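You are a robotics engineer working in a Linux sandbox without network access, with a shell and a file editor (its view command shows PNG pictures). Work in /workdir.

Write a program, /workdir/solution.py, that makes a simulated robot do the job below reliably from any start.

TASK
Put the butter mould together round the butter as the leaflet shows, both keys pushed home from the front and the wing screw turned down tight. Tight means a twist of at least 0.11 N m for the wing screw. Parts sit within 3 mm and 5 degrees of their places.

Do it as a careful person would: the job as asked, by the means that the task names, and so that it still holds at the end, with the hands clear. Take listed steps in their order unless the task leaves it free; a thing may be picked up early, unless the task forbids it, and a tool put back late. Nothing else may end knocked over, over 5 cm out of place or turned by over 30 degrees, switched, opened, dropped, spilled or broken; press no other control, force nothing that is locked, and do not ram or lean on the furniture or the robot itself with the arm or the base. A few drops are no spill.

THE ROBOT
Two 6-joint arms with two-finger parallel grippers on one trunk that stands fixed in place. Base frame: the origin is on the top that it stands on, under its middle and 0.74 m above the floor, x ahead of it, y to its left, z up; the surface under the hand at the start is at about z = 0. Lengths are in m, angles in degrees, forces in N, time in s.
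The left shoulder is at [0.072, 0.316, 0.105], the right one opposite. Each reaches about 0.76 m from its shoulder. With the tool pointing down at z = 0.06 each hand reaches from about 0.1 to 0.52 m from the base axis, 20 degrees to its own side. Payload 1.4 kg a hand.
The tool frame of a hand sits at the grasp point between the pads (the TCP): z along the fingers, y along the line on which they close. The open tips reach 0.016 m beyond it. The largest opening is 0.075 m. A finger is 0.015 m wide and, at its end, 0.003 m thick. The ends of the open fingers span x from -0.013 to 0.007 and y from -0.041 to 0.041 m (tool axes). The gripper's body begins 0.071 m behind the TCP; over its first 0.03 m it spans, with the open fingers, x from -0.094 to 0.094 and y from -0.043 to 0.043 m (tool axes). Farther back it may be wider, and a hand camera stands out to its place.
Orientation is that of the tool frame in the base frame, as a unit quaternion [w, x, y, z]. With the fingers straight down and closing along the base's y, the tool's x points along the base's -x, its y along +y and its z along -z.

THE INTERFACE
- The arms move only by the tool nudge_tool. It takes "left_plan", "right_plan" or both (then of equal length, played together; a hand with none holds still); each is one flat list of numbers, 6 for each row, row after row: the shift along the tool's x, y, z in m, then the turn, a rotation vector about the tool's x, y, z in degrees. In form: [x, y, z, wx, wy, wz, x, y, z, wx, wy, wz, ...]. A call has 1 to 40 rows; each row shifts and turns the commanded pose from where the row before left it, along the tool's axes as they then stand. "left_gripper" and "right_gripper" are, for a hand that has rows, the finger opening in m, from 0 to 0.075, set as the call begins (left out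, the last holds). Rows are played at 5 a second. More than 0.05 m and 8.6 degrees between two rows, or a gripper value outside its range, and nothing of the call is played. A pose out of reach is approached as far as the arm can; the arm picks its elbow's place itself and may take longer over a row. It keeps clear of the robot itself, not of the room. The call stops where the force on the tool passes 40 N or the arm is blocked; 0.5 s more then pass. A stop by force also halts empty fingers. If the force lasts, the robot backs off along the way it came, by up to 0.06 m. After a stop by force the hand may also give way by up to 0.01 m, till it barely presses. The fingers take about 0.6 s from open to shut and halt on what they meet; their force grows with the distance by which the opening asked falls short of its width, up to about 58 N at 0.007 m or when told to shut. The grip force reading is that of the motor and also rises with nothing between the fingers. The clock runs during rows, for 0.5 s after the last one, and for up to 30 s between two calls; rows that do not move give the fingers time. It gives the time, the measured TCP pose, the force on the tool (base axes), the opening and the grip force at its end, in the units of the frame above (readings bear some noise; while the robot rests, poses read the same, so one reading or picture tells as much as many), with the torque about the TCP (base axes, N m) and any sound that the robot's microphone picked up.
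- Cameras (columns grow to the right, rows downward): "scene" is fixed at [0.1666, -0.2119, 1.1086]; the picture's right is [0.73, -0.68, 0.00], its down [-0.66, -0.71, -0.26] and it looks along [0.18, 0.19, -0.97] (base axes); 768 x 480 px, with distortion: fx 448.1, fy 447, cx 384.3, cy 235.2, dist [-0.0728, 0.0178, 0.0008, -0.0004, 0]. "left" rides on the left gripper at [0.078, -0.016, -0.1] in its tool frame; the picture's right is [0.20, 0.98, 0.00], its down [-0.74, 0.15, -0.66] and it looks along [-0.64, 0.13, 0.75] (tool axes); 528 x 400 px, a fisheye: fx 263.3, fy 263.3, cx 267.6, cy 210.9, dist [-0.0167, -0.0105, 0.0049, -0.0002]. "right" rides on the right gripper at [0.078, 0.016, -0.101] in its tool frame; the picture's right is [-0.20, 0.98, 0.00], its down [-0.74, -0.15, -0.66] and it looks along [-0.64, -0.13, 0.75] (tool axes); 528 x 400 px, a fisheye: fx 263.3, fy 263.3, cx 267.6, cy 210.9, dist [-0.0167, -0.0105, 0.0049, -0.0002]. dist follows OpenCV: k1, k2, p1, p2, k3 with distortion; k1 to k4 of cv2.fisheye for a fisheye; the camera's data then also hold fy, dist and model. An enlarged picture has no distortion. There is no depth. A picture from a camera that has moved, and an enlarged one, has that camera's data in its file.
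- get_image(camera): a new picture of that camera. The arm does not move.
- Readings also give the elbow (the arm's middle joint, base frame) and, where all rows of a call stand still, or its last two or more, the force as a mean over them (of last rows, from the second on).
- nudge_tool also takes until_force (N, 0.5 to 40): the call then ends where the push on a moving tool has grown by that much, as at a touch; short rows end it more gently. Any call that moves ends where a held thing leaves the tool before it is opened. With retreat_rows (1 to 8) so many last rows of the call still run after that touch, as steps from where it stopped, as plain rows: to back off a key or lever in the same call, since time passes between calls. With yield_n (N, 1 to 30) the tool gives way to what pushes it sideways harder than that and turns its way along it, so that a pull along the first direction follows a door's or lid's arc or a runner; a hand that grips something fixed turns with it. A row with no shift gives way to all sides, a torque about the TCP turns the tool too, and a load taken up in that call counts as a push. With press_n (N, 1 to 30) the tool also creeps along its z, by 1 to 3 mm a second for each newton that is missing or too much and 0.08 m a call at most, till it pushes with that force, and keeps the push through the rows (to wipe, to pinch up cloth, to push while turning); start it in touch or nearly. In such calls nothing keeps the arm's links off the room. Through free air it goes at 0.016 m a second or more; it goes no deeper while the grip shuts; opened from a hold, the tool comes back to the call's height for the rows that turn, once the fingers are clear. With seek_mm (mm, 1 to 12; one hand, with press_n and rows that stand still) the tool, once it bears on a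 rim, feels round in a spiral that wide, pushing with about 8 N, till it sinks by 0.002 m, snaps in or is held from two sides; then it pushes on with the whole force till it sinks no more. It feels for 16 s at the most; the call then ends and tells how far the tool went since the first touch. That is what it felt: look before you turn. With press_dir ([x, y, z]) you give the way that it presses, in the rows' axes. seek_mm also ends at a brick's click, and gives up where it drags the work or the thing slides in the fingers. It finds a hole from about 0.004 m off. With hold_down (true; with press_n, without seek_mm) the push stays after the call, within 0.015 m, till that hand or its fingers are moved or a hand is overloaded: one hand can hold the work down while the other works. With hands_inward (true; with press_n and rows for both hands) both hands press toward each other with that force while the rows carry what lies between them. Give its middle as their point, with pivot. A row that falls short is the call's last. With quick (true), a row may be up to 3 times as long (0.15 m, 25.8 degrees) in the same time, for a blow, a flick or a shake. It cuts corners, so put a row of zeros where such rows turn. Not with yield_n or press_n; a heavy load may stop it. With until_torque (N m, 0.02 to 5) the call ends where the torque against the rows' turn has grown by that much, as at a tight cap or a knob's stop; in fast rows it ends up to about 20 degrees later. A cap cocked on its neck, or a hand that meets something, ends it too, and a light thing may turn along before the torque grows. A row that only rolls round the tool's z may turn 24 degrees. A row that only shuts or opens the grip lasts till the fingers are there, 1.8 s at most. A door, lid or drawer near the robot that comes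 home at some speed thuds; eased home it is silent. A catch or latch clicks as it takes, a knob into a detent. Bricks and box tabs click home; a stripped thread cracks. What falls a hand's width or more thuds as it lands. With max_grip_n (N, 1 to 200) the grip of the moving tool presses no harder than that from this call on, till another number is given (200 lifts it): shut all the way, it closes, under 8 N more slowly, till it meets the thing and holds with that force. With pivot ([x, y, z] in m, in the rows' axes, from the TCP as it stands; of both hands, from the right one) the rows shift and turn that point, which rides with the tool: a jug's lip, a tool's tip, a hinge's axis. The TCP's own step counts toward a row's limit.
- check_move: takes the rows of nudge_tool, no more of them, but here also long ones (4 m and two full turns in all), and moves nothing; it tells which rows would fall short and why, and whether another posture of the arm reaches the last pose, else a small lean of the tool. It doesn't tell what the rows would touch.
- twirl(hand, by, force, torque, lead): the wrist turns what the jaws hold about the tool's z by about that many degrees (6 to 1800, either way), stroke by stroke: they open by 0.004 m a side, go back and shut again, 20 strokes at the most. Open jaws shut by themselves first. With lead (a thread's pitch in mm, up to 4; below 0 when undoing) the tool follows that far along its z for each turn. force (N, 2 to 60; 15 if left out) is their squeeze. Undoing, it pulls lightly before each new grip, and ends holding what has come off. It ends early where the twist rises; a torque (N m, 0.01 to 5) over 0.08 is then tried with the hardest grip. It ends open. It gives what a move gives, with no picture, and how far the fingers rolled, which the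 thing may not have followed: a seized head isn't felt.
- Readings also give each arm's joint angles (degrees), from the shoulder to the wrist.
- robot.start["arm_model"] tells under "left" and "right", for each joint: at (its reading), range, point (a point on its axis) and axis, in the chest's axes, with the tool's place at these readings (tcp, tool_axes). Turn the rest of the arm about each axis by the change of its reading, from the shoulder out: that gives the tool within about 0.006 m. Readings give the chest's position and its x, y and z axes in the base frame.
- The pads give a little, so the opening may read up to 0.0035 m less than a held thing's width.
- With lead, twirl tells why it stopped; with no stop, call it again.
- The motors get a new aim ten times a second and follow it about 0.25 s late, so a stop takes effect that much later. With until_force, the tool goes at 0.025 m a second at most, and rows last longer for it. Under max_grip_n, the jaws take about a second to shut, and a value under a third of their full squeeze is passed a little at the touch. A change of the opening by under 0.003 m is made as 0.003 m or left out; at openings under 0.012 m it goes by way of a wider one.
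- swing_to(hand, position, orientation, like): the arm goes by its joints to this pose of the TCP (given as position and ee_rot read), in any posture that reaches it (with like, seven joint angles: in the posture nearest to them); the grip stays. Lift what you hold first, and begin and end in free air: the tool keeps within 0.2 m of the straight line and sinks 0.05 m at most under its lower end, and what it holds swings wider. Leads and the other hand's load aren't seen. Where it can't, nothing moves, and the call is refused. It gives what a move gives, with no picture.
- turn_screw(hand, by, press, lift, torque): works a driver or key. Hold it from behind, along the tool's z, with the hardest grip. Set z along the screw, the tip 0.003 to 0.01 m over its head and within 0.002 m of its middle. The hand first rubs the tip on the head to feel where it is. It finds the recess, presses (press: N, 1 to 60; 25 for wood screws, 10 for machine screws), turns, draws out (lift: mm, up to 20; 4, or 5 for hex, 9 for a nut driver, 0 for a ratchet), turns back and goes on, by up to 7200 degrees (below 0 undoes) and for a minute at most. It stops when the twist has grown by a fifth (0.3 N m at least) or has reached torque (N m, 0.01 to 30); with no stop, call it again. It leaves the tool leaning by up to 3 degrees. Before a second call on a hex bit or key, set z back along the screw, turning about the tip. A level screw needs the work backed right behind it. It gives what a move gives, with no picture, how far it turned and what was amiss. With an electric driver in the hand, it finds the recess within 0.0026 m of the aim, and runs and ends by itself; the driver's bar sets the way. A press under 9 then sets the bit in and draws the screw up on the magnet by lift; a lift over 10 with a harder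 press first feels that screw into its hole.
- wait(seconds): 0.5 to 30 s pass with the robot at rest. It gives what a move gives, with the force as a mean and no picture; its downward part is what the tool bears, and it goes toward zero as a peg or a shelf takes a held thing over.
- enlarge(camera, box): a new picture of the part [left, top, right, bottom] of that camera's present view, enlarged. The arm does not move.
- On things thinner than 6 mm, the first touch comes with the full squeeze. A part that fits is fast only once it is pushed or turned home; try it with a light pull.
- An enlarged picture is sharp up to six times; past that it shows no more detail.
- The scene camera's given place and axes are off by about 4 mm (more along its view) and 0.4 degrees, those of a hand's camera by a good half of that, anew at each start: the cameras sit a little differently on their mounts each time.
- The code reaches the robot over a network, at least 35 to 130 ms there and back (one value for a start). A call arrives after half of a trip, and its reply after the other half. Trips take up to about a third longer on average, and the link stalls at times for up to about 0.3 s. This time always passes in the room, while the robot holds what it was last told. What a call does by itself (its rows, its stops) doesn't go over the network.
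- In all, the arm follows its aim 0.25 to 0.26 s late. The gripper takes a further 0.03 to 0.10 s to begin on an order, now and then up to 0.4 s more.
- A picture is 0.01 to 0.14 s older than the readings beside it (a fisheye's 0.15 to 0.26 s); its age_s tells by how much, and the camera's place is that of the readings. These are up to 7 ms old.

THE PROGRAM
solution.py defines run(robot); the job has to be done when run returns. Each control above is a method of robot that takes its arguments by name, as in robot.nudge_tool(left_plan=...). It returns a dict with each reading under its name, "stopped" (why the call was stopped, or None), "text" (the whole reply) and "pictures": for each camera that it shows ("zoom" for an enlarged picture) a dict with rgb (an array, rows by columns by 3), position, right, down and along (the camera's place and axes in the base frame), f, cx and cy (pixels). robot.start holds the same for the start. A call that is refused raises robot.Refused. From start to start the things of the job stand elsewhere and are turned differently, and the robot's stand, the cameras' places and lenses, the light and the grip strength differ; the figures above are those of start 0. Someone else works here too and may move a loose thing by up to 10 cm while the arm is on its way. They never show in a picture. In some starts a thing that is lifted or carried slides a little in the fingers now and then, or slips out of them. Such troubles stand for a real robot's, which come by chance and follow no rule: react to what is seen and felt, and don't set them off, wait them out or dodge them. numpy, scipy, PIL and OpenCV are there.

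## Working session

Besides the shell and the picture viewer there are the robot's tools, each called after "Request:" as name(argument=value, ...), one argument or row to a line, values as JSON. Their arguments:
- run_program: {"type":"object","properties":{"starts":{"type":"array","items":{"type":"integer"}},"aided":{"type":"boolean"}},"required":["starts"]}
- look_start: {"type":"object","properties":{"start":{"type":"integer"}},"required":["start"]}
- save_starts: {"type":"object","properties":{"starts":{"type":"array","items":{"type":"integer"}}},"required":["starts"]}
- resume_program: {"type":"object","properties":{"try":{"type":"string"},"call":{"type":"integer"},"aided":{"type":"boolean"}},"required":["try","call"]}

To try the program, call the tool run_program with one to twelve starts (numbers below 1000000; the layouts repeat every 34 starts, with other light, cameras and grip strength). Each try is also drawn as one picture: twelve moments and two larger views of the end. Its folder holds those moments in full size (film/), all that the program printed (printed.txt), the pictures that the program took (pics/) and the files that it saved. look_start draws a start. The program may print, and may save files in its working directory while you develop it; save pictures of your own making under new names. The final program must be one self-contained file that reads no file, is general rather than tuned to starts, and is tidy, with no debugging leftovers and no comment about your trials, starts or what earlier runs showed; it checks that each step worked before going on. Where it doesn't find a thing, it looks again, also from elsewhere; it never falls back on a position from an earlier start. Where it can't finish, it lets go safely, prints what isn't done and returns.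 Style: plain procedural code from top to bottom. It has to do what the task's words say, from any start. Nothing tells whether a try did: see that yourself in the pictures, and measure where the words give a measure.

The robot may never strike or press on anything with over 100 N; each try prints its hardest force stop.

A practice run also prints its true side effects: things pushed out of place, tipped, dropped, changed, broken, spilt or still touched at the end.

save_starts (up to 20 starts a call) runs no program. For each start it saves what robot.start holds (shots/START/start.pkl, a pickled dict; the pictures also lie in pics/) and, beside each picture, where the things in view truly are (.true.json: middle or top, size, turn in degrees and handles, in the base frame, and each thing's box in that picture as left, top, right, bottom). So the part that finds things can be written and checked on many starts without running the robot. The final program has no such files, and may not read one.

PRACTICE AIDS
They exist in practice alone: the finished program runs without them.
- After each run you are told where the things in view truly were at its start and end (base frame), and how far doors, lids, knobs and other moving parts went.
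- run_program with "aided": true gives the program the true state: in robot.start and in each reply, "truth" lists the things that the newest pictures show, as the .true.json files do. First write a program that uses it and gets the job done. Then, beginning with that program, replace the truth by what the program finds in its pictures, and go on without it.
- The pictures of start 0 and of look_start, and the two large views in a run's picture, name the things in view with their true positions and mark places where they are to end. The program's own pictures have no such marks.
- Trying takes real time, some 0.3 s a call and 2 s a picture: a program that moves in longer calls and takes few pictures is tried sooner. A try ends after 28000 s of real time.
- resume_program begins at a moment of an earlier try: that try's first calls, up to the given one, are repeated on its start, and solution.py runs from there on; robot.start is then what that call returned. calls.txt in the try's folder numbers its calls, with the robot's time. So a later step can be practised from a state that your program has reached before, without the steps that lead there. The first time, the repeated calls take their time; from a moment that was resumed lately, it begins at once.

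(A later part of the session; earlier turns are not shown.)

```bash
cd /workdir; cat s/d_find.py s/e_clear.py s/f_arm.py
```

```text
# ---------------------------------------------------------------- finding things on the table

CELL = 0.005
CELLS = np.stack(np.meshgrid(np.arange(-0.1, 0.85, CELL), np.arange(-0.85, 0.9, CELL), [0.0]), -1)[:, :, 0]
TABLE = {'inland': np.where(CELLS[..., 0] > 0, 1.0, 0.0)}
UPRIGHT = np.eye(4)


def on_map(chart, points):
    return lookup(chart, (points[..., :2] - CELLS[0, 0, :2]) / CELL)


def resting(kind, attitude):
    """The pose of a thing that lies on the table in this attitude, with its middle over the origin."""
    corners = apply(attitude, SHAPES[kind]['corners'])
    low, high = corners.min(0), corners.max(0)
    return shift(-(low[0] + high[0]) / 2, -(low[1] + high[1]) / 2, SHAPES['slab']['high'][2] * (kind == 'butter') - low[2]) @ attitude


def middle_of(thing):
    body = SHAPES[thing['kind']]
    return apply(thing['pose'], (body['low'] + body['high']) / 2)


def unexplained(view, scene):
    """How much each pixel may show something new: not the robot, and none of the known things."""
    mask = np.ones(view['rgb'].shape[:2], np.float32)
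    for thing in scene:
        for pr in SHAPES[thing['kind']]['prisms']:
            cv2.fillConvexPoly(mask, cv2.convexHull(np.int32(np.clip(pixels(view, apply(thing['pose'], pr['corners'])), -5000, 5000) + 0.5)), 0)
    return mask * (1 - colours(view)['robot'])


def colour_evidence(kind, views, scene):
    """For each picture three maps: usable pixels, those of the thing's colour, and those of the ground round it."""
    own, maps = SHAPES[kind]['colour'], []
    for view in views:
        c, usable = colours(view), unexplained(view, scene)
        like = c[own] + {'wood': 0.6 * c['walnut'], 'walnut': 0.4 * c['wood'], 'butter': 0.2 * c['wood'], 'white': 0.3 * c['wood']}[own]
        maps.append((usable, usable * like, usable * (c['table'] + c['white'] * (own != 'white'))))
    return maps


def colour_score(views, maps, poses, body, ring):
    """How well the colours speak for a thing at each of these poses; a picture that shows otherwise counts against it."""
    score = np.zeros(len(poses))
    for view, (usable, own, ground) in zip(views, maps):
        near = np.flatnonzero(in_picture(view, pixels(view, poses[:, :3, 3]), -20))
        uv = lens(view, np.float32(apply(inv(view['pose']) @ poses[near], np.vstack([body, ring]))))
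        on, round_it = uv[:, :len(body)], uv[:, len(body):]
        a, b = lookup(usable, on).mean(1), lookup(usable, round_it).mean(1)
        score[near] += np.minimum(a, b) * (2 * lookup(own, on).mean(1) * lookup(ground, round_it).mean(1) / (a * b + 0.01) - 0.5)
    return score


def candidates(kind, views, scene, attitude, near, count):
    """The places and turns at which the colours speak most for the thing."""
    rest, maps = resting(kind, attitude), colour_evidence(kind, views, scene)
    corners, body = apply(rest, SHAPES[kind]['corners']), apply(rest, SHAPES[kind]['body'][:30])
    half = corners.max(0)[:2]
    pitch = np.clip(half.min() / 3.5, 4 * MM, 20 * MM)
    ring = np.c_[np.vstack([rect(*(2 * half + 2.5 * pitch)) * (u, v) for u, v in ((1, 1), (1, 0.35), (0.65, 1), (0.2, 1))]), np.zeros(16)]
    x, y = grid(np.arange(0.03, 0.8, pitch), np.arange(-0.8, 0.8, pitch))
    places = np.c_[x, y, np.full(len(x), body[:, 2].mean())]
    free = distance(obstacles([thing for thing in scene if {thing['kind'], kind} != {'butter', 'slab'}]), places) > 0.012
    places = places[free & (on_map(TABLE['inland'], places) > 0.01) & (True if near is None else norm(places[:, :2] - near[:2]) < near[2])]
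    seen = [[lookup(m, pixels(view, places)) for m in three[:2]] for view, three in zip(views, maps)]
    usable, own = np.sum(seen, 0)
    places = places[np.argsort(0.5 * usable - own)[:min(400, np.sum(own > 0.25 * usable + 0.1))]]
    yaws = np.linspace(-np.pi, np.pi, int(np.clip(5 * half.max() / pitch, 20, 48)), endpoint=False)
    i, yaw = grid(np.arange(len(places)), yaws)
    poses = flat(places[i, 0], places[i, 1], yaw)
    score, found = colour_score(views, maps, poses, body, ring), []
    while len(found) < count and len(score) and score.max() > 0:
        k = score.argmax()
        found.append(dict(kind=kind, pose=poses[k] @ rest, colour=score[k], pitch=pitch, turn=yaws[1] - yaws[0]))
        score[(norm(poses[:, :2, 3] - poses[k, :2, 3]) < 1.5 * half.min() + pitch) & (np.abs(wrap(yaw - yaw[k])) < 0.6)] = 0
    return found


def clearest(views, thing, scene, count):
    """The pictures that show most of the thing."""
    sizes = np.array([len(outline(view, thing, scene + [thing], 9)['uv']) for view in views])
    return [views[k] for k in np.argsort(-sizes)[:count] if sizes[k] > 5]


def find(kind, views, scene, attitudes=(UPRIGHT,), near=None, count=4, lean=0.0):
    """The thing of this kind that fits the pictures best, beside those of the scene; None if there is none."""
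    found = [thing for attitude in attitudes for thing in candidates(kind, views, scene, attitude, near, count)]
    best, top = None, max([thing['colour'] for thing in found], default=0)
    for thing in found:
        chosen = clearest(views, thing, scene, 3) if thing['colour'] > 0.55 * top else []
        if chosen:
            step = thing['pitch'] / MM
            doubt = freedom(shift(*thing['pose'][:3, 3]), (step, step, 4 * lean), (lean, lean, 0.7 * thing['turn'] / DEG))
            fit(chosen, [thing], scene + [thing], [[(thing, doubt)]], (9, 5, 3), (2, 1.2))
            thing['score'] = thing['match'] + 0.25 * thing['colour'] / top
            if thing['match'] > 0.3 and (best is None or thing['score'] > best['score']):
                best = thing
    return best


def spot(kind, views, scene, attitudes=(UPRIGHT,), near=None):
    """Searches all the pictures together and, if that leaves a doubt, each by itself; None where nothing fits well."""
    thing = find(kind, views, scene, attitudes, near)
    if thing and thing['match'] > 0.75:
        return thing
    found = [thing] + [find(kind, [view], scene, attitudes, near) for view in views]
    return max((thing for thing in found if thing and thing['match'] > 0.6 and thing['colour'] > 0.4), key=lambda thing: thing['match'], default=None)


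def chart_table(views):
    """Charts how far each spot lies inside the table's edge, and returns the leaflet, whose foot covers a strip of it."""
    seen = [pixels(view, CELLS) for view in views]
    blue = np.max([lookup(colours(view)['table'], uv) * in_picture(view, uv) for view, uv in zip(views, seen)], 0) > 0.7
    count, labels, stats, _ = cv2.connectedComponentsWithStats(cv2.morphologyEx(np.uint8(blue), cv2.MORPH_OPEN, np.ones((3, 3))))
    top = np.zeros(blue.shape, np.uint8)
    cv2.fillConvexPoly(top, cv2.convexHull(cv2.findNonZero(np.uint8(labels == 1 + stats[1:, cv2.CC_STAT_AREA].argmax()))), 1)
    TABLE['inland'] = cv2.distanceTransform(top, cv2.DIST_L2, 3) * CELL
    along, deep = grid(np.linspace(-200, 200, 17), (-88, -70))
    strips = [np.c_[along, deep], np.c_[along, -193 - deep]] + [np.c_[np.full(3, end), (-88, -75, -62)] for end in (-222, 222)]
    x, y, yaw = grid(np.arange(0.45, 0.85, 0.008), np.arange(-0.6, 0.6, 0.015), np.arange(-115, -64, 4) * DEG)
    poses = flat(x, y, yaw)
    foot, front, left, right = (on_map(blue, apply(poses, np.c_[strip, 0 * strip[:, 0]] * MM)).mean(1) for strip in strips)
    score = front - foot + 0.25 * (left + right)
    return dict(kind='leaflet', pose=poses[score.argmax()])


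# ---------------------------------------------------------------- keeping clear of things

def row_of(a, b, count, radius):
    return np.c_[np.linspace(a, b, count), np.full(count, radius)] * MM


def gripper_balls(hand, gap):
    """The gripper as balls (x, y, z, radius) in the tool frame."""
    x, y = grid(np.linspace(-85, -2, 6), np.linspace(-34, 34, 5))
    balls = [np.c_[x, y, np.full(30, -78), np.full(30, 11)] * MM, row_of((-44, 0, -110), (-44, 0, -190), 4, 31),
             row_of((0, 0, -113), (70, -15 * SIDE[hand], -113), 5, 10), row_of((86, -18 * SIDE[hand], -108), (92, -18 * SIDE[hand], -114), 2, 17)]
    fin = np.array([(5, 16), (-5, 16), (-17, 3), (-26, -10), (-37, -24), (-50, -37), (-70, -47), (-94, -53), (-94, -68), (-40, -60), (11, -62), (9, -45),
                    (7, -30), (7, -15), (7, 0), (6, 8), (-11, 9), (-21, -4), (-31, -17), (-60, -42), (-82, -50), (-10, -15), (-15, -35)])
    thick = np.interp(fin[:, 1], (-50, -11, 16), (23, 7.2, 2.5))
    for y in (gap / MM / 2 + 0 * thick, gap / MM / 2 + thick):
        balls += [np.c_[fin[:, 0], side * y, fin[:, 1], np.where(fin[:, 1] > 10, -3, 0)] * MM for side in (-1, 1)]
    return np.vstack(balls)


ARM_BALLS = {1: row_of((0, 0, 130), (0, 0, 264), 3, 45), 2: row_of((0, 0, 60), (245, 0, 60), 6, 42),
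             3: np.vstack([row_of((0, 0, 0), (74, 0, 0), 3, 42), row_of((74, 0, 45), (74, 0, 60), 2, 32)])}


def walls_of(pr):
    """Six planes (normal, offset) that enclose a prism."""
    loop = pr['loops'][0]
    if len(loop) != 4:
        loop = rect(*(pr['high'] - pr['low'])[:2], at=(pr['high'] + pr['low'])[:2] / 2)
    normals = unit((np.roll(loop, -1, 0) - loop)[:, ::-1] * (1, -1))
    planes = np.vstack([np.c_[normals, np.zeros(4), -(normals * loop).sum(1)], (0, 0, 1, -pr['high'][2]), (0, 0, -1, pr['low'][2])])
    return np.c_[planes[:, :3] @ pr['R'].T, planes[:, 3]]


WALLS = {kind: np.array([walls_of(pr) for pr in body['prisms']]) for kind, body in SHAPES.items()}
WALLS['butter'] = np.array([walls_of(prism(rect(95, 50), 0, 35.5))])
FIXTURES = np.array([walls_of(prism(rect(200, 110, at=(-50, 0)), 0, 900))] +
                    [walls_of(prism(rect(*size, at=root[:2] / MM), 0, height)) for root in ROOT.values() for size, height in (((80, 80), 140), ((80, 204), 12))])


def obstacles(scene):
    return np.concatenate([FIXTURES] + [WALLS[thing['kind']] @ inv(thing['pose']) for thing in scene])


def distance(walls, points):
    """How far each point is from the nearest obstacle, up to 8 cm."""
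    flat_points = np.float32(points.reshape(-1, 3))
    low, high = flat_points.min(0, initial=9), flat_points.max(0, initial=-9)
    near = (walls[..., :3] @ (low + high) / 2 - np.abs(walls[..., :3]) @ (high - low) / 2 + walls[..., 3]).max(1) < 0.08
    found = np.full(len(flat_points), 0.08, np.float32)
    for planes in np.float32(walls[near]):
        beyond = planes[:, :3] @ flat_points.T + planes[:, 3:]
        found = np.minimum(found, np.minimum(beyond.max(0), 0) + np.sqrt((np.maximum(beyond, 0)**2).sum(0)))
    return found.reshape(points.shape[:-1])


def load_balls(kind, held):
    points = SHAPES[kind]['points']
    points = points[::len(points) // 70 + 1]
    return np.c_[apply(held, points), np.zeros(len(points))]


def arm_walls(hand, q):
    """An arm as an obstacle for the other one."""
    frames = links(hand, q)
    boxes = ((1, rect(90, 90), 0, 310), (2, rect(400, 90, at=(160, 0)), -30, 105), (6, rect(205, 130, at=(5, 0)), -200, 16))
    return np.array([walls_of(prism(*box)) @ inv(frames[k]) for k, *box in boxes])


def clearance(hand, q, balls, walls, floor=0.0):
    """For each posture, how far the arm and these balls of its tool keep from the obstacles and from this height."""
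    frames = links(hand, q)
    points = np.concatenate([apply(frames[6], balls[:, :3])] + [apply(frames[k], b[:, :3]) for k, b in ARM_BALLS.items()], -2)
    radii = np.concatenate([balls[:, 3]] + [b[:, 3] for b in ARM_BALLS.values()])
    spare = np.minimum(distance(walls, points), points[..., 2] - floor) - radii
    upper_arm = apply(inv(frames[1]), points[..., :len(balls), :])
    upper_arm[..., 2] -= np.clip(upper_arm[..., 2], 0, 0.264)
    return np.minimum(spare.min(-1), (norm(upper_arm) - balls[:, 3]).min(-1) - 0.05)


# ---------------------------------------------------------------- grips, and where the parts belong

def grips_at(points, tilts, yaws=(0, 180), leans=(0,)):
    """Poses of the tool in a part's frame: from above, turned, tilted about the closing line (plus: camera up), leaning sideways."""
    i, tilt, yaw, lean = grid(np.arange(len(points)), *(np.array(angles) * DEG for angles in (tilts, yaws, leans)))
    at = np.array(points)[i] * MM
    return turn('z', yaw) @ shift(at[:, 0], 0, at[:, 1]) @ turn('x', lean) @ turn('y', -tilt) @ turn('x', np.pi)


def part_type(width, opening, force, *ranked):
    """Grips come with a cost. A leaning grip only serves to reach a far part, which then settles square between the fingers."""
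    grips = np.concatenate([grips for _, grips in ranked])
    awkward = np.concatenate([np.full(len(grips), cost) for cost, grips in ranked]) + 0.8 * np.arccos(np.clip(-grips[:, 2, 2], -1, 1))
    return dict(width=width * MM, opening=opening * MM, force=force, grips=grips, square=np.abs(grips[:, 2, 1]) < 0.01, awkward=awkward)


TILTS, FEW_TILTS = (0, 8, -8, 16, -16, 25, -25, 35, -35), (0, -18, -35)
PARTS = {
    'pattern': part_type(52, 75, 200, (0, grips_at([(0, 18)], TILTS)), (0.35, grips_at([(35, 20)], (15, 17))), (0.8, grips_at([(0, 20)], FEW_TILTS, leans=(5, -5)))),
    'butter': part_type(50, 72, 5, (0, grips_at([(0, 23)], TILTS)), (0.15, grips_at([(0, 28)], TILTS)), (0.3, grips_at([(9, 32), (13, 31)], (0, -3))),
                        (0.8, grips_at([(0, 28)], FEW_TILTS, leans=(7, -7)))),
    'side': part_type(10, 28, 200, (0, grips_at([(68, 56)], TILTS)), (0.9, grips_at([(0, 68), (12, 68)], TILTS))),
    'end': part_type(10, 28, 200, (0, grips_at([(0, 51)], TILTS)), (0.1, grips_at([(10, 51)], TILTS)), (0.5, grips_at([(0, 58), (10, 58)], TILTS))),
    'press': part_type(25.8, 46, 200, (0, grips_at([(0, 29)], TILTS, range(0, 360, 45))), (0.3, grips_at([(0, 33)], TILTS, range(0, 360, 45)))),
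    'bar': part_type(54, 75, 200, (0, grips_at([(0, 18)], TILTS)), (0.8, grips_at([(0, 22)], FEW_TILTS, leans=(7, -7)))),
    'key': part_type(14, 36, 200, (0, shift(y=-0.025) @ grips_at([(0, 19.5)], (-27, -33, -38), (-90,))), (0, shift(y=-0.018) @ grips_at([(0, 19)], (0, 15, -15, -30), (90, -90))),
                     (0.8, shift(y=-0.018) @ grips_at([(0, 22)], FEW_TILTS, (90, -90), (12, -12)))),
    'screw': part_type(50, 72, 200, (0, grips_at([(0, 36)], TILTS, (90, -90))),
                       (0, shift(z=0.042) @ grips_at([(0, 0)], (72, -72, 82, -82, 93, -93, 105, -105), (90, -90)) @ shift(z=-0.01))),
}


def step(name, kind, place, hover, near, let_go=(-1.5, -1.5), beside=0, bear=0):
    """A part's place on the base, with two stations on the way there and the least and most height at which it is let go (mm).

    A part that hides its place is aimed from beside it; one that slides in level bears down on its way."""
    turns = {'key': [0], 'screw': range(0, 360, 30)}.get(kind, [0, 180])
    return dict(name=name, kind=kind, places=flat(place[0] * MM, place[1] * MM, (place[3] + np.array(turns)) * DEG) @ shift(z=place[2] * MM),
                hover=np.array(hover) * MM, near=np.array(near) * MM, let_go=np.array(let_go) * MM, beside=beside * MM, bear=bear * MM)


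STEPS = (
    step('pattern block', 'pattern', (0, 0, 31.9, 0), (0, 0, 30), (0, 0, 10.5), (-1, 0)),
    step('butter', 'butter', (0, 0, 43.9, 0), (0, 0, 25), (0, 0, 4)),
    step('back side', 'side', (0, 32.03, 23.3, 0), (0, 10, 66), (0, 0, 12), (1, 4.5)),
    step('front side', 'side', (0, -32.03, 23.3, 0), (0, -10, 66), (0, 0, 12), (1, 4.5)),
    step('first end board', 'end', (55.05, 0, 31.9, 90), (0, 0, 72), (0, 0, 59), (3, 16)),
    step('second end board', 'end', (-55.05, 0, 31.9, 90), (0, 0, 72), (0, 0, 59), (3, 16)),
    step('pressing block', 'press', (0, 0, 75.9, 0), (0, 0, 32), (0, 0, 16), (0, 3)),
    step('bridge bar', 'bar', (0, 0, 115.9, 0), (0, 0, 60), (0, 0, 45), (-1, 2), beside=45),
    step('first key', 'key', (100, -0.45, 131.9, 0), (0, -56, 18), (0, -45, 3), (-7, -7), bear=4),
    step('second key', 'key', (-100, -0.45, 131.9, 0), (0, -56, 18), (0, -45, 3), (-7, -7), bear=4),
    step('wing screw', 'screw', (0, 0, 122.5, 0), (0, 0, 28), (0, 0, 13.5), (-2, -2)),
)


# ---------------------------------------------------------------- moving an arm

ROBOT = {}
ARMS = {hand: dict(offset=np.zeros(6), usual=np.zeros(6), sag=np.zeros(6), pull=np.zeros(6), load=None) for hand in SIDE}
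THINGS = []
FRICTION = np.array([0.25, 0.7, 0.6, 0.6, 0.45, 0.45]) * DEG
PARKED = np.array([25, -30, 10, 80, 0, 0]) * DEG
UP = np.array([0, 0, 1.0])


class Trouble(Exception):
    """A step did not go as meant; the caller looks again and tries anew."""


def own_side(hand, q):
    return q * (SIDE[hand], 1, 1, 1, SIDE[hand], SIDE[hand])


def tool_as_read(reply, hand):
    w, x, y, z = reply[hand + '_ee_rot']
    T = shift(*reply[hand + '_position'])
    T[:3, :3] = Rotation.from_quat([x, y, z, w]).as_matrix()
    return T


def camera_as_read(picture):
    T = shift(*picture['position'])
    T[:3, :3] = Rotation.from_matrix(np.c_[picture['right'], picture['down'], picture['along']]).as_matrix()
    return T


def take_readings(reply):
    for hand, arm in ARMS.items():
        arm.update(q=joints_for(hand, tool_as_read(reply, hand)) + arm['offset'], gap=reply[hand + '_finger_gap'])
    return reply


def begin(robot):
    ROBOT['robot'] = robot
    take_readings(robot.start)
    for hand, arm in ARMS.items():
        T = tool_as_read(robot.start, hand)
        mount = inv(T) @ camera_as_read(robot.start['pictures'][hand])
        arm.update(command=T, aim=arm['q'], given_mount=mount, mount=mount)


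def tool(hand):
    return forward(hand, ARMS[hand]['q'])


def room(hand, q):
    """How far a posture is from a stretched arm and from the ends of the joints' ranges, which hold for the angles as read."""
    return np.fmin(leeway(q - ARMS[hand]['offset']), (q[..., 2] + 60 * DEG) / 3)


def set_offset(hand, offset):
    """Sets by how much the joints truly differ from their readings."""
    arm = ARMS[hand]
    arm.update(q=arm['q'] + offset - arm['offset'], aim=arm['aim'] + offset - arm['offset'], offset=offset)


def regain(hand):
    """After a stop the commanded pose is unknown: sets it to where the arm is."""
    arm = ARMS[hand]
    T = forward(hand, np.clip(arm['q'] - arm['offset'], LOW + 0.3 * DEG, HIGH - 0.3 * DEG))
    x, y, z, w = Rotation.from_matrix(T[:3, :3]).as_quat()
    try:
        take_readings(ROBOT['robot'].swing_to(hand=hand, position=T[:3, 3].tolist(), orientation=[float(w), float(x), float(y), float(z)]))
    except ROBOT['robot'].Refused:
        pass
    arm.update(command=T, aim=joints_for(hand, T) + arm['offset'], sag=np.zeros(6), pull=np.zeros(6))


def play(hand, path, opening=None, **options):
    """Sends the arm through these postures, a row each, leading every joint by its friction."""
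    arm, rows = ARMS[hand], []
    for q in path:
        arm['pull'] = np.clip(arm['pull'] + (q - arm['aim']) / (0.1 * DEG), -1, 1)
        T = forward(hand, np.clip(q - arm['offset'] + arm['sag'] + arm['pull'] * FRICTION, LOW + 0.3 * DEG, HIGH - 0.3 * DEG))
        step = step_of(inv(arm['command']) @ T)
        for left in range(int(max(norm(step[:3]) / 0.049, norm(step[3:]) / (8.5 * DEG))) + 1, 0, -1):
            step = step_of(inv(arm['command']) @ T) / left
            arm['command'] = arm['command'] @ shift(*step[:3]) @ screw_motion(np.r_[0, 0, 0, step[3:]])
            rows.append(np.r_[step[:3], step[3:] / DEG])
        arm['aim'] = q
    if opening is not None:
        options[hand + '_gripper'] = float(opening)
    for first in range(0, len(rows), 40):
        reply = take_readings(ROBOT['robot'].nudge_tool(**{hand + '_plan': np.ravel(rows[first:first + 40]).tolist()}, **options))
        fault = reply['stopped'] or next((key for key in reply if 'out of reach' in key), None)
        if fault:
            regain(hand)
            raise Trouble(f'the {hand} arm stopped: {fault}')
    return reply


def paced(hand, postures, speed=0.2):
    """Rows along the joint path through these postures, at about this speed of the tool (m/s)."""
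    dense = np.vstack([np.linspace(a, b, 20, endpoint=False) for a, b in zip(postures, postures[1:])] + [postures[-1]])
    T = forward(hand, dense)
    steps = inv(T[:-1]) @ T[1:]
    length = np.r_[0, np.cumsum(np.maximum(norm(steps[:, :3, 3]), 0.33 * Rotation.from_matrix(steps[:, :3, :3]).magnitude()) + 1e-9)]
    at = np.linspace(0, length[-1], int(length[-1] / (0.2 * speed)) + 2)[1:]
    return list(np.array([np.interp(at, length, joint) for joint in dense.T]).T)


def upright_enough(hand, T):
    """The postures for these poses, with the tool leaning outward where the wrist cannot bend or the arm cannot reach far enough."""
    at = T[..., None, :3, 3]
    about = shift(*np.moveaxis(at, -1, 0)) @ turn('z', np.arctan2(at[..., 1] - ROOT[hand][1], at[..., 0] - ROOT[hand][0]))
    q = joints_for(hand, about @ turn('y', -np.arange(0, 50, 0.5) * DEG) @ inv(about) @ T[..., None, :, :])
    fine = (q[..., 3] - ARMS[hand]['offset'][3] < HIGH[3] - 1.2 * DEG) & (q[..., 2] > -62 * DEG)
    if not fine.any(-1).all():
        raise Trouble(f'a pose is beyond the {hand} arm')
    return np.take_along_axis(q, fine.argmax(-1)[..., None, None], -2)[..., 0, :]


def slide(hand, goal, speed=0.04):
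    """Takes the tool to a pose on the straight way."""
    T = forward(hand, ARMS[hand]['aim'])
    way = step_of(inv(T) @ goal)
    poses = np.array([T @ shift(*way[:3] * share) @ screw_motion(np.r_[0, 0, 0, way[3:] * share]) for share in np.linspace(0, 1, 7)])
    play(hand, paced(hand, upright_enough(hand, poses), speed))


def move_by(hand, shifts, speed=0.06):
    slide(hand, shift(*shifts) @ forward(hand, ARMS[hand]['aim']), speed)


def easing(hand, q, away):
    """The last rows into a posture: every joint comes the same way each time, so it stops alike each time."""
    T = forward(hand, q)
    twists = joint_twists(hand, q)
    sideways = np.sign((twists[:3] - skew(T[:3, 3]) @ twists[3:]).T @ away + 1e-3)
    rates = np.nan_to_num(joints_for(hand, shift(*unit(away) * 0.004) @ T) - q) / DEG
    back = np.where(np.abs(rates) > 0.15, np.sign(rates), sideways) * (0.6, 1, 1, 1, 0.7, 0.7)
    return [q + back * share * DEG for share in (1, 1, 0.65, 0.35, 0.15, 0.05, 0)]


def arrive(hand, q, away, way=(), opening=None):
    """Goes along the way and eases into the posture."""
    last = easing(hand, q, np.array(away, float))
    play(hand, paced(hand, [ARMS[hand]['aim'], *way, last[0]]) + last[1:], opening)


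def trim(hand, most=2 * DEG):
    """What the joints now fall short of their aim is made up from the next move on."""
    arm = ARMS[hand]
    arm['sag'] = np.clip(arm['sag'] + 0.6 * (arm['aim'] - arm['q']), -most, most)


def set_fingers(hand, opening, force=200):
    play(hand, [ARMS[hand]['aim']], opening, max_grip_n=force)


def balls_of(hand, gap=None):
    arm = ARMS[hand]
    balls = gripper_balls(hand, arm['gap'] if gap is None else gap)
    return np.vstack([balls, load_balls(arm['load']['kind'], arm['held'])]) if arm['load'] else balls


def standing(*but):
    """The things that are in no hand, without these."""
    skipped = [id(thing) for thing in but] + [id(arm['load']) for arm in ARMS.values()]
    return [thing for thing in THINGS if id(thing) not in skipped]


def route(hand, goal, gap=None):
    """Postures between the present one and the goal that keep the arm and its load clear."""
    start, balls, rng = ARMS[hand]['aim'], balls_of(hand, gap), np.random.default_rng(1)
    walls = np.concatenate([obstacles(standing()), arm_walls(OTHER[hand], ARMS[OTHER[hand]]['q'])])
    ends = np.array([start, goal])
    at_ends, places = clearance(hand, ends, balls, walls), forward(hand, ends)[:, :3, 3]
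    lifts = np.array([0, -0.6, -1, 0.3, 0, 0]) * rng.uniform(0, 40 * DEG, (240, 2, 1))
    scatter = rng.normal(size=(240, 2, 6)) * np.linspace(0, 25 * DEG, 240)[:, None, None] * (0.6, 0.8, 0.8, 1, 1, 1)
    vias = np.clip(ends + lifts + scatter, LOW + 6 * DEG, HIGH - 4 * DEG)
    ways = [ends] + sorted((np.vstack([start, via, goal]) for via in vias), key=lambda way: np.abs(np.diff(way, axis=0)).max(1).sum())
    for margin in (0.03, 0.012):
        for way in ways:
            q = np.array(paced(hand, way, 0.07))
            frames = links(hand, q)
            need = np.minimum(margin, (at_ends - 2 * MM + 6 * margin * norm(frames[6][:, None, :3, 3] - places)).min(1))
            if norm(frames[4][:, :2, 3] - ROOT[hand][:2]).min() > 0.07 and all(np.all(clearance(hand, q[k::3], balls, walls) > need[k::3]) for k in range(min(3, len(q)))):
                return list(way[1:-1])
    raise Trouble(f'no clear way for the {hand} arm')


def travel(hand, q, away=None, opening=None):
    """Takes the arm to a posture by a clear way; with away, it eases in from that side."""
    set_offset(hand, ARMS[hand]['usual'])
    way = route(hand, q, None if opening is None else max(opening, ARMS[hand]['gap']))
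    ARMS[hand]['sag'] = np.zeros(6)
    if away is None:
        play(hand, paced(hand, [ARMS[hand]['aim'], *way, q]), opening)
    else:
        arrive(hand, q, away, way, opening)


def park(hand):
    if np.abs(ARMS[hand]['aim'] - own_side(hand, PARKED)).max() > 10 * DEG:
        travel(hand, own_side(hand, PARKED))
```

```bash
cd /workdir; cat s/g_survey.py s/h_look.py s/i_plan.py
```

```text
# ---------------------------------------------------------------- surveying the table, and learning how far the readings are off

SURVEY = np.array([(20, -20, 5, 80, -20, 95), (-25, -20, -5, 84, 0, 0), (-5, 5, -10, 75, 30, -90), (20, -10, -5, 82, 5, -105)]) * DEG
OFFSET_SPREAD = np.array([2, 1, 1, 1.5, 3.5, 3.5]) * DEG
LYING_SCREW = turn('x', 105 * DEG)
ATTITUDES = {'screw': (UPRIGHT, LYING_SCREW)}


def picture(hand):
    arm = ARMS[hand]
    view = dict(ROBOT['robot'].get_image(camera=hand)['pictures'][hand])
    arm['q'] = joints_for(hand, camera_as_read(view) @ inv(arm['given_mount'])) + arm['offset']
    if arm['load']:
        arm['load']['pose'] = tool(hand) @ arm['held']
    return dict(view, hand=hand, read=arm['q'] - arm['offset'], mount=arm['mount'], pose=tool(hand) @ arm['mount'], gripper=gripper_prisms(arm['gap']))


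def enlarged(view, points):
    """A sharper picture of the part of this one that holds these points."""
    uv = np.clip(pixels(view, points), 30, np.array(view['rgb'].shape[1::-1]) - 30)
    box = np.r_[uv.min(0) - 25, uv.max(0) + 25].astype(int).tolist()
    zoom = ROBOT['robot'].enlarge(camera=view['hand'], box=box)['pictures']['zoom']
    return dict(zoom, whole=view, **{key: view[key] for key in ('hand', 'read', 'mount', 'pose', 'gripper')})


def measure_mount(hand):
    """Finds from the open fingers, seen against the table, how the camera sits on the hand."""
    arm, view = ARMS[hand], picture(hand)
    fingers = [dict(kind='finger', pose=tool(hand) @ np.diag((1, side, 1, 1)) @ shift(y=arm['gap'] / 2)) for side in (-1, 1)]
    views = [view] + [enlarged(view, apply(finger['pose'], FINGER['points'])) for finger in fingers]
    for each in views:
        del each['gripper']
    fit(views[:1], fingers, [], [together(views, freedom(tool(hand), (3, 3, 3), (0, 0, 0)))], (9, 5, 3), (2, 1))
    fit(views, fingers, [], [together(views, freedom(tool(hand), (2, 2, 2), (0.2, 0.2, 0.2)))], tolerances=(2, 1, 0.6))
    if min(finger['match'] for finger in fingers) > 0.6:
        arm['mount'] = inv(tool(hand)) @ view['pose']


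def wobble(view, size=1.0):
    """How far a hand's camera may be from where the corrected readings put it."""
    return freedom(view['pose'] @ shift(z=-0.05), [1.5 * size] * 3, [0.5 * size] * 3)


def survey_pictures():
    views = []
    for hand in SIDE:
        park(OTHER[hand])
        for q in own_side(hand, SURVEY):
            travel(hand, q, opening=0.075)
            views.append(picture(hand))
    return views


def set_offsets(views, offsets):
    for hand, arm in ARMS.items():
        arm['usual'] = offsets[hand]
        set_offset(hand, offsets[hand])
    for view in views:
        view.update(mount=ARMS[view['hand']]['mount'], pose=forward(view['hand'], view['read'] + offsets[view['hand']]) @ ARMS[view['hand']]['mount'])


def rough_offsets(views):
    """The joints' offsets that make the sightings of the larger things agree from picture to picture."""
    kinds, sightings = ('base', 'full rack', 'bar', 'butter', 'pattern', 'press'), []
    for view in views:
        scene = []
        for k, kind in enumerate(kinds):
            thing = find(kind, [view], scene, count=3, lean=3.0)
            if thing and thing['match'] > 0.72 and thing['colour'] > 0.45:
                scene.append(thing)
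                sightings.append((view, k, apply(inv(view['pose']), middle_of(thing)), middle_of(thing)))
    heights = [SHAPES[kind]['high'][2] / 2 for kind in kinds]
    places = [np.median([at[:2] for _, j, _, at in sightings if j == k] or [(0.3, 0)], 0) for k in range(len(kinds))]

    def misses(x):
        offsets, out = dict(zip(SIDE, x[:12].reshape(2, 6) * OFFSET_SPREAD)), [0.7 * x[:12], 0.1 * x[12:]]
        for view, k, seen, _ in sightings:
            eye = forward(view['hand'], view['read'] + offsets[view['hand']]) @ view['mount']
            expected = apply(inv(eye), np.r_[places[k] + 0.01 * x[12 + 2 * k:14 + 2 * k], heights[k]])
            out += [(unit(expected) - unit(seen)) / (0.8 * DEG), [np.log(norm(expected) / norm(seen)) / 0.04]]
        return np.concatenate(out)

    x = least_squares(misses, np.zeros(12 + 2 * len(kinds)), loss='soft_l1', max_nfev=25).x
    return dict(zip(SIDE, x[:12].reshape(2, 6) * OFFSET_SPREAD))


def adjust(views, scene):
    """Fits the joints' offsets and the things' places to all the pictures at once."""
    joints = [[(view, joint_twists(hand, view['read'] + ARMS[hand]['offset']) * OFFSET_SPREAD / 2.5) for view in views if view['hand'] == hand] for hand in SIDE]
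    doubts = joints + [[(view, wobble(view))] for view in views] + [[(thing, sliding(thing, 10, 4))] for thing in scene]
    x = fit(views, [thing for thing in scene if thing['kind'] != 'leaflet'], scene, doubts, tolerances=(5, 3, 1.5, 0.8))
    fitted = [view['pose'] for view in views]
    set_offsets(views, {hand: ARMS[hand]['offset'] + change * OFFSET_SPREAD / 2.5 for hand, change in zip(SIDE, x)})
    for view, pose in zip(views, fitted):
        view['pose'] = pose


def lettering(views, base):
    """How much darker the base's top is where FRONT should stand than at the opposite edge."""
    x, y = grid(np.linspace(-44, 44, 45), np.linspace(-65, -57, 5))
    points, middle, contrast = np.c_[x, y, np.full(len(x), 31.9)] * MM, np.abs(x) < 21, []
    for side in (1, -1):
        at = apply(base['pose'], points * (side, side, 1))
        seen = [lookup(tone(view)[..., 1], pixels(view, at)) for view in views if in_sight(view, at + (0, 0, MM), standing()).mean() > 0.95]
        contrast.append(np.mean([light[~middle].mean() - light[middle].mean() for light in seen]) if seen else 0.04)
    return contrast[0] - contrast[1]


def of_kind(kind):
    return [thing for thing in THINGS if thing['kind'] == kind]


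def take_in(thing, views):
    """Notes a thing that the pictures show, and what goes with it."""
    if not any(other is thing for other in THINGS):
        THINGS.append(thing)
    if thing['kind'] == 'base' and lettering(views, thing) < 0:
        thing['pose'] = thing['pose'] @ turn('z', np.pi)
    if thing['kind'] == 'butter':
        THINGS.append(spot('slab', views, THINGS, near=np.r_[thing['pose'][:2, 3], 0.08]) or dict(kind='slab', pose=level(thing['pose'])))
    if thing['kind'] == 'full rack':
        thing['kind'] = 'rack'
        THINGS.extend(dict(kind=kind, pose=thing['pose'] @ shift(0, y * MM, 5 * MM), on=thing) for kind, y, _ in RACK_SLOTS)
        screw = dict(kind='screw', pose=thing['pose'] @ shift(0, 0.0807, 0.005), on=thing)
        fit(clearest(views, screw, THINGS, 3), [screw], THINGS + [screw], [[(screw, sliding(screw, 1.5, 4))]], (5, 3), (2, 1.2))
        if screw['match'] > 0.55:
            THINGS.append(screw)


def survey():
    """Looks over the table with both hands and notes the things on it."""
    for hand in SIDE:
        move_by(hand, 0.12 * UP, 0.15)
    for hand in SIDE:
        park(hand)
        measure_mount(hand)
    views = survey_pictures()
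    set_offsets(views, rough_offsets(views))
    THINGS.append(chart_table(views))
    for kind in ('base', 'full rack', 'bar', 'butter', 'pattern', 'press'):
        THINGS.extend(filter(None, [spot(kind, views, THINGS)]))
    adjust(views, THINGS)
    THINGS[0] = chart_table(views)
    for thing in THINGS[1:]:
        take_in(thing, views)
    for kind in ('key', 'key') if of_kind('screw') else ('screw', 'key', 'key'):
        THINGS.extend(filter(None, [spot(kind, views, THINGS, ATTITUDES.get(kind, (UPRIGHT,)))]))


# ---------------------------------------------------------------- looking from close by

JOINT_PLAY = np.array([0.7, 0.6, 0.6, 0.7, 1.0, 1.0]) * DEG


def group_of(thing):
    """The carrier that a thing stands on, or the thing itself, and all that stands on it."""
    root = thing.get('on', thing)
    return [root] + [other for other in THINGS if other.get('on') is root]


def own_freedom(thing, shifts, turns):
    return [(thing, freedom(thing['pose'] @ shift(*SHAPES[thing['kind']]['body'].mean(0)), shifts, turns))]


def in_fingers(hand, size):
    """The ways in which the load can slide and swivel between the pads; a round boss can also spin."""
    load = ARMS[hand]['load']
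    spin = freedom(load['pose'], (0, 0, 0), (0, 0, 3 * size * (load['kind'] == 'press')))
    return [(load, np.c_[freedom(tool(hand), (3 * size, 0, 3 * size), (0, 3 * size, 0)), spin])]


def find_load(hand, view):
    """Follows the load in the fingers, and searches for it if it has slid."""
    load = ARMS[hand]['load']
    load['pose'], usual = tool(hand) @ ARMS[hand]['seat'], load['match']
    start, found = load['pose'], []
    for size, drop in ((0.5, 0), (1.5, 0), (1.5, 0.008), (1.5, 0.016)):
        load['pose'] = shift(z=-drop) @ start
        fit([view], [load], THINGS, [in_fingers(hand, size)], (9, 5, 3) if size > 1 else (), (2, 1.2, 0.8))
        found.append((load['match'] + 0.04 * (size < 1) - 2 * drop, load['pose']))
        if size < 1 and load['match'] > usual - 0.04:
            break
    load['pose'] = max(found, key=lambda pair: pair[0])[1]


def look(hand, subject=None, rough=False, loose=0.0):
    """Fits a picture: the arm's true posture, where the subject stands, and how the load sits in the fingers.

    With rough, the subject may be a good way off; loose tells how far it may be from its place on its carrier."""
    arm, views = ARMS[hand], [picture(hand)]
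    load = [arm['load']] if arm['load'] else []
    group = group_of(subject) if subject else []
    fitted = group[:1] + [thing for thing in group[1:] if thing is subject]
    offset, lift = arm['offset'], 0.1 if subject and subject['kind'] == 'butter' else 1

    def doubts(size):
        joints = together(views + load, joint_twists(hand, arm['q']) * JOINT_PLAY)
        own = [own_freedom(subject, loose * np.array((1, 1, 0.6 * lift)), loose * np.array((0.8 * lift, 0.8 * lift, 0.8)))] if loose else []
        return [joints] + ([together(group, sliding(group[0], 3 * size, 1.5 * size))] if group else []) + own

    close_up = (load or [subject])[0]
    if rough and fitted and not load:
        offset = offset + JOINT_PLAY * fit(views, fitted, THINGS, doubts(2.5), (13, 9, 5, 3), (2.5, 1.5))[0]
    corners = apply(close_up['pose'], SHAPES[close_up['kind']]['corners'])
    views.append(enlarged(views[0], np.vstack([corners, corners - 0.012 * UP])))
    in_hand, askew = [], freedom(tool(hand), (0, 0.3, 0), (0.3, 0, 0.3))
    if load:
        find_load(hand, views[1])
        if rough and fitted:
            offset = offset + JOINT_PLAY * fit(views[:1], fitted, THINGS, doubts(2.5), (13, 9, 5, 3), (2.5, 1.5))[0]
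        load[0]['leash'], in_hand = 1.0, [in_fingers(hand, 0.2), [(load[0], askew)]]
    x = fit(views, fitted + load, THINGS, doubts(1) + in_hand, tolerances=(4, 2, 1, 0.6))
    set_offset(hand, offset + JOINT_PLAY * x[0])
    if load:
        del load[0]['leash']
        from_tool = views[0]['mount'] @ inv(views[0]['pose'])
        arm.update(held=from_tool @ load[0]['pose'], seat=from_tool @ screw_motion(-askew @ x[-1]) @ load[0]['pose'])
        load[0]['pose'] = tool(hand) @ arm['held']
    return views


def misplacement(kind, pose, goal):
    """How far each corner of a thing is from where it should be, in the goal's axes."""
    low, high = SHAPES[kind]['low'], SHAPES[kind]['high']
    corners = np.transpose(grid(*zip(low, high)))
    return apply(inv(goal) @ pose, corners) - corners


# ---------------------------------------------------------------- choosing hands, grips and spots on the table

def joint_room(hand, stations):
    """The least room that the joints have at the stations (first axis) of each way of the tool."""
    return room(hand, joints_for(hand, np.array(stations))).min(0)


def merits(hand, stations, balls, walls, least=2.5 * DEG):
    """How good each way of the tool is at its stations; below zero where it cannot be used."""
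    spare = joint_room(hand, stations)
    merit, usable = np.full(spare.shape, -1.0), spare > least
    if usable.any():
        clear = clearance(hand, joints_for(hand, np.array(stations)[:, usable]), balls, walls).min(0)
        merit[usable] = np.where(clear > 2.5 * MM, 1 + np.minimum(clear / (8 * MM), 1) + np.minimum(spare[usable] / (8 * DEG), 1), -1)
    return merit


def taking_stations(T):
    return [T, shift(z=0.02) @ T]


def placing_stations(mould, task, grips):
    return [mould @ (shift(*way) @ task['places'][:, None] @ grips) for way in (max(task['let_go'][1], 0) * UP, task['near'])]


def releasing_balls(hand, kind):
    return np.vstack([gripper_balls(hand, PARTS[kind]['width'] + extra) for extra in (0, 0.007)])


def taking_merits(hand, part, pose):
    kind = part['kind']
    walls = obstacles(standing(part) + [dict(kind=kind, pose=pose)])
    return merits(hand, taking_stations(pose @ PARTS[kind]['grips']), gripper_balls(hand, PARTS[kind]['opening']), walls)


def placing_merits(hand, part, base, task, grips):
    """For each way round that the part may lie in its place, and each grip, how well the hand can put it there."""
    return merits(hand, placing_stations(base['pose'], task, grips), releasing_balls(hand, part['kind']), obstacles(standing(part)), 1.5 * DEG)


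def onward_merits(part, base, task):
    """For each hand and grip, how well it can put the part in its place."""
    kind = PARTS[part['kind']]
    return np.where(kind['square'], [placing_merits(hand, part, base, task, kind['grips']).max(0) for hand in SIDE], -1)


def chart_of(things):
    return distance(obstacles(things)[len(FIXTURES):], CELLS + 3 * MM * UP)


def free_chart(things):
    """How far each spot of the table is from these things, the robot and the table's edge."""
    return np.minimum(distance(obstacles(things), CELLS + 3 * MM * UP), TABLE['inland'] - 0.02)


def free_spots(part, keep_out):
    """Poses where the part can be set down for a while, and how welcome each is; butter stays on its slab or the pattern block if it can."""
    x, y, yaw = grid(np.arange(0.16, 0.55, 0.025), np.arange(-0.45, 0.5, 0.025), np.arange(0, 360, 30) * DEG)
    half = (SHAPES[part['kind']]['high'] - SHAPES[part['kind']]['low'])[:2] / 2
    points = apply(flat(x, y, yaw), np.c_[np.transpose(grid(np.linspace(-1, 1, 7), (-1, 0, 1))) * half, np.zeros(21)])
    free = on_map(free_chart(standing(part) + keep_out), points).min(1)
    poses, welcome = (flat(x, y, yaw) @ resting(part['kind'], LYING_SCREW if part['kind'] == 'screw' else UPRIGHT))[free > 0.03], 6 * free[free > 0.03]
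    if part['kind'] == 'butter':
        along, yaw = grid((-0.03, 0, 0.03), np.arange(0, 180, 15) * DEG)
        clean = [slab['pose'] @ flat(along, 0, yaw) @ shift(z=0.005) for slab in of_kind('slab')]
        clean += [block['pose'] @ flat(0, 0, yaw[:12]) @ shift(z=0.012) for block in of_kind('pattern') if 'on' in block]
        poses = np.concatenate([shift(z=-0.005) @ poses] + clean)
        welcome = np.r_[welcome - 5, np.zeros(len(poses) - len(welcome))]
    return poses, welcome


def choose_grip(part, onward):
    """The hand and the grip with which the part can go straight to its place, or None."""
    kind = PARTS[part['kind']]
    take = np.array([taking_merits(hand, part, part['pose']) for hand in SIDE])
    worth = np.where(np.minimum(take, onward) > 0, take / 2 + onward - kind['awkward'], -9)
    hand, grip = np.unravel_index(worth.argmax(), worth.shape)
    return (list(SIDE)[hand], kind['grips'][grip]) if worth.max() > -9 else None


def spot_for_load(hand):
    """A free spot where the hand can set its load down with the grip it has."""
    part = ARMS[hand]['load']
    poses, welcome = free_spots(part, [])
    merit = merits(hand, taking_stations(poses @ inv(ARMS[hand]['held'])), releasing_balls(hand, part['kind']), obstacles(standing()))
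    if merit.max(initial=-1) < 0:
        raise Trouble(f"there is no free spot for the {part['kind']}")
    return poses[np.where(merit > 0, merit + welcome - norm(poses[:, :2, 3] - tool(hand)[:2, 3]), -99).argmax()]


def choose_relay(part, onward, keep_out=()):
    """A hand, a grip and a free spot from which the part gets to its place in one more move, else in two."""
    kind = PARTS[part['kind']]
    poses, welcome = free_spots(part, list(keep_out))
    take = np.array([taking_merits(hand, part, part['pose']) for hand in SIDE])
    spare = np.minimum(np.stack([joint_room(hand, taking_stations(poses[:, None] @ kind['grips'])) for hand in SIDE], 1) / (8 * DEG), 1.3)
    first, last = np.where(take > 0, spare, -1).max((1, 2)), np.where(onward > 0, spare, -1).max((1, 2))
    between = np.minimum(spare, np.minimum(spare, (last + np.minimum(welcome, 0))[:, None, None]).max(0, initial=-1)).max((1, 2))
    worth = np.minimum(first, np.maximum(last, 0.2 * between)) + welcome - 0.5 * norm(poses[:, :2, 3] - part['pose'][:2, 3])
    moved = np.abs(poses - part['pose']).max((1, 2)) > 0.02
    options = []
    for k in [k for k in np.argsort(-worth) if first[k] > 0.4 and moved[k] and max(last[k], between[k]) > 0.4][:30]:
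        there = np.array([taking_merits(hand, part, poses[k]) for hand in SIDE])
        both = np.where(np.minimum(take, there) > 0, np.minimum(take, there) - kind['awkward'], -9)
        hand, grip = np.unravel_index(both.argmax(), both.shape)
        if both.max() > -9:
            options.append((worth[k] + both.max() + 2 * np.where(onward > 0, there, 0).max(), list(SIDE)[hand], kind['grips'][grip], poses[k]))
    if not options:
        raise Trouble(f"no hand can take the {part['kind']} to a free spot")
    return max(options, key=lambda option: option[0])[1:]


# ---------------------------------------------------------------- choosing where the base stands, and its way there

POST_GRIPS = np.array([flat(x, 0, quarter * np.pi / 2) @ shift(z=0.098) @ turn('x', np.pi) for x in (-0.1, 0.1) for quarter in range(4)])
FOOTPRINT = np.transpose(grid(np.linspace(-0.123, 0.123, 11), np.linspace(-0.069, 0.069, 7), [0.0]))


def done(task):
    return any(thing.get('task') == task['name'] for thing in THINGS)


def unplaced(kind):
    return [part for part in of_kind(kind) if 'task' not in part]


def mould_at(pose, task):
    """The mould as it stands when this step begins."""
    earlier = STEPS[:[other is task for other in STEPS].index(True)]
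    return [dict(kind='base', pose=pose)] + [dict(kind=other['kind'], pose=pose @ other['places'][0]) for other in earlier]


def fitting_grips(hand, task):
    """Which grips keep the gripper clear of the mould at this step."""
    walls = obstacles(mould_at(UPRIGHT, task))[len(FIXTURES):]
    balls, T = releasing_balls(hand, task['kind']), np.array(placing_stations(UPRIGHT, task, PARTS[task['kind']]['grips']))[:, 0]
    return PARTS[task['kind']]['square'] & ((distance(walls, apply(T, balls[:, :3])) - balls[:, 3]).min((0, 2)) > 3 * MM)


def turning_poses(hand, mould, angles):
    """Poses of the upright tool over the screw, turned by these angles from the middle of the wrist's range."""
    x, y = mould[..., 0, 3], mould[..., 1, 3]
    return flat(x, y, np.arctan2(ROOT[hand][1] - y, ROOT[hand][0] - x) + angles) @ shift(z=0.154) @ turn('x', np.pi)


def turning_room(hand, mould):
    return joint_room(hand, [turning_poses(hand, mould, angle * DEG) for angle in range(-90, 91, 45)])


def tightness(spare):
    return np.where(spare > 2.8 * DEG, (np.maximum(8 - spare / DEG, 0) / 4)**2, np.inf)


def site_costs(poses):
    """How awkward the work would be with the base at each of these poses; infinite where a step could not be done."""
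    cost = tightness(np.maximum(*(turning_room(hand, poses) for hand in SIDE)))
    for task in [task for task in STEPS[-2::-1] + STEPS[-1:] if not done(task)]:
        kind, alive = task['kind'], np.flatnonzero(cost < 30)
        best = np.full(len(poses), np.inf)
        for hand in SIDE:
            fitting = fitting_grips(hand, task)
            direct = np.mean([taking_merits(hand, part, part['pose'])[fitting] > 0 for part in unplaced(kind)] or [fitting[fitting]], 0)
            for chunk in np.array_split(alive, len(alive) // 300 + 1):
                q = joints_for(hand, np.array(placing_stations(poses[chunk, None, None], task, PARTS[kind]['grips'][fitting])))
                spare = room(hand, q).min(0)
                if kind in ('pattern', 'butter'):
                    wrist = apply(inv(poses[chunk, None, None]) @ links(hand, np.nan_to_num(q[0]))[3], ARM_BALLS[3][:, :3])
                    spare[(distance(WALLS['base'], wrist) - ARM_BALLS[3][:, 3]).min(-1) < 5 * MM] = -1
                each = tightness(spare).min(1) + PARTS[kind]['awkward'][fitting] + 0.6 * (1 - direct)
                best[chunk] = np.minimum(best[chunk], each.min(1, initial=np.inf))
        cost += best
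    return cost


def workable(pose, task):
    """Whether a whole arm keeps clear at this step, with the base at this pose."""
    stations = placing_stations(pose, task, PARTS[task['kind']]['grips'][PARTS[task['kind']]['square']])
    return any(merits(hand, stations, releasing_balls(hand, task['kind']), obstacles(mould_at(pose, task)), 2.8 * DEG).max() > 0 for hand in SIDE)


def loose_parts():
    return [thing for thing in standing() if thing['kind'] in PARTS and thing['kind'] != 'butter' and 'on' not in thing]


def plan_base(base):
    """The way of the base to a good site, as a list of (pose, number of the hand and grip that moves it there)."""
    at = base['pose'][:2, 3]
    steps = [np.arange(np.ceil((low - v) / 0.02), (high - v) / 0.02) for v, low, high in zip(at, (0.17, -0.36), (0.58, 0.44))] + [np.arange(36)]
    i, j, k = grid(*steps)
    poses = flat(at[0] + 0.02 * i, at[1] + 0.02 * j, yaw_of(base['pose']) + 10 * DEG * k)
    start, loose = np.argmin(np.abs(i) + np.abs(j) + k), loose_parts()
    covered = apply(poses, FOOTPRINT)
    fixed = on_map(free_chart(standing(*group_of(base), *loose)), covered).min(1)
    free = np.array([on_map(chart_of([part]), covered).min(1) for part in loose]).reshape(-1, len(poses))
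    open_poses = np.flatnonzero(fixed >= min(0.012, fixed[start]))
    usable = np.zeros((16, len(poses)), bool)
    usable[:, open_poses] = np.concatenate([joint_room(hand, [poses[open_poses] @ POST_GRIPS[:, None]]) > 5 * DEG for hand in SIDE])
    toll = 0.05 + 0.4 * np.clip(1 - fixed / 0.03, 0, 1) + 0.4 * np.clip(1 - free / 0.025, 0, 1).sum(0)
    number = np.arange(len(poses)).reshape([len(axis) for axis in steps])
    edges = []
    for move in np.transpose(grid(*[(-1, 0, 1)] * 3)):
        to = np.roll(number, -move, (0, 1, 2)).ravel()
        grip, pose = np.nonzero(usable & usable[:, to] & (np.abs(i[to] - i) + np.abs(j[to] - j) < 3))
        edges.append((grip * len(poses) + pose, grip * len(poses) + to[pose], toll[to[pose]] * norm(move)))
    grip, pose = np.nonzero(usable)
    for ends in ((grip * len(poses) + pose, 16 * len(poses) + pose), (16 * len(poses) + pose, grip * len(poses) + pose)):
        edges.append(ends + (np.full(len(pose), 0.5),))
    a, b, weight = np.concatenate(edges, 1)
    graph = coo_matrix((weight, (a.astype(int), b.astype(int))), (17 * len(poses),) * 2).tocsr()
    far, before = dijkstra(graph, indices=16 * len(poses) + start, return_predecessors=True)
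    total = far[-len(poses):] + 3 * np.clip(1 - fixed / 0.05, 0, 1) + 2 * np.clip(1 - free / 0.06, 0, 1).sum(0)
    total[np.isfinite(total)] += site_costs(poses[np.isfinite(total)])
    sites = (k for k in np.argsort(total)[:200] if np.isfinite(total[k]) and all(done(task) or workable(poses[k], task) for task in STEPS))
    site = next(sites, None)
    if site is None:
        raise Trouble('there is no site where the base can be worked on')
    node, way = 16 * len(poses) + site, []
    while before[node] >= 0:
        if node < 16 * len(poses):
            way.insert(0, (poses[node % len(poses)], node // len(poses)))
        node = before[node]
    return way


def in_the_way(base, way):
    """A loose part that the base would touch on this way, or put out of the hands' reach."""
    poses, at = np.array([pose for pose, _ in way]), base['pose']
    for part in loose_parts():
        base['pose'] = poses[-1]
        shut_in = max(taking_merits(hand, part, part['pose']).max() for hand in SIDE) < 0
        base['pose'] = at
        if shut_in or on_map(chart_of([part]), apply(poses, FOOTPRINT)).min() < 0.012:
            if max(taking_merits(hand, part, part['pose']).max() for hand in SIDE) > 0:
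                return part
```

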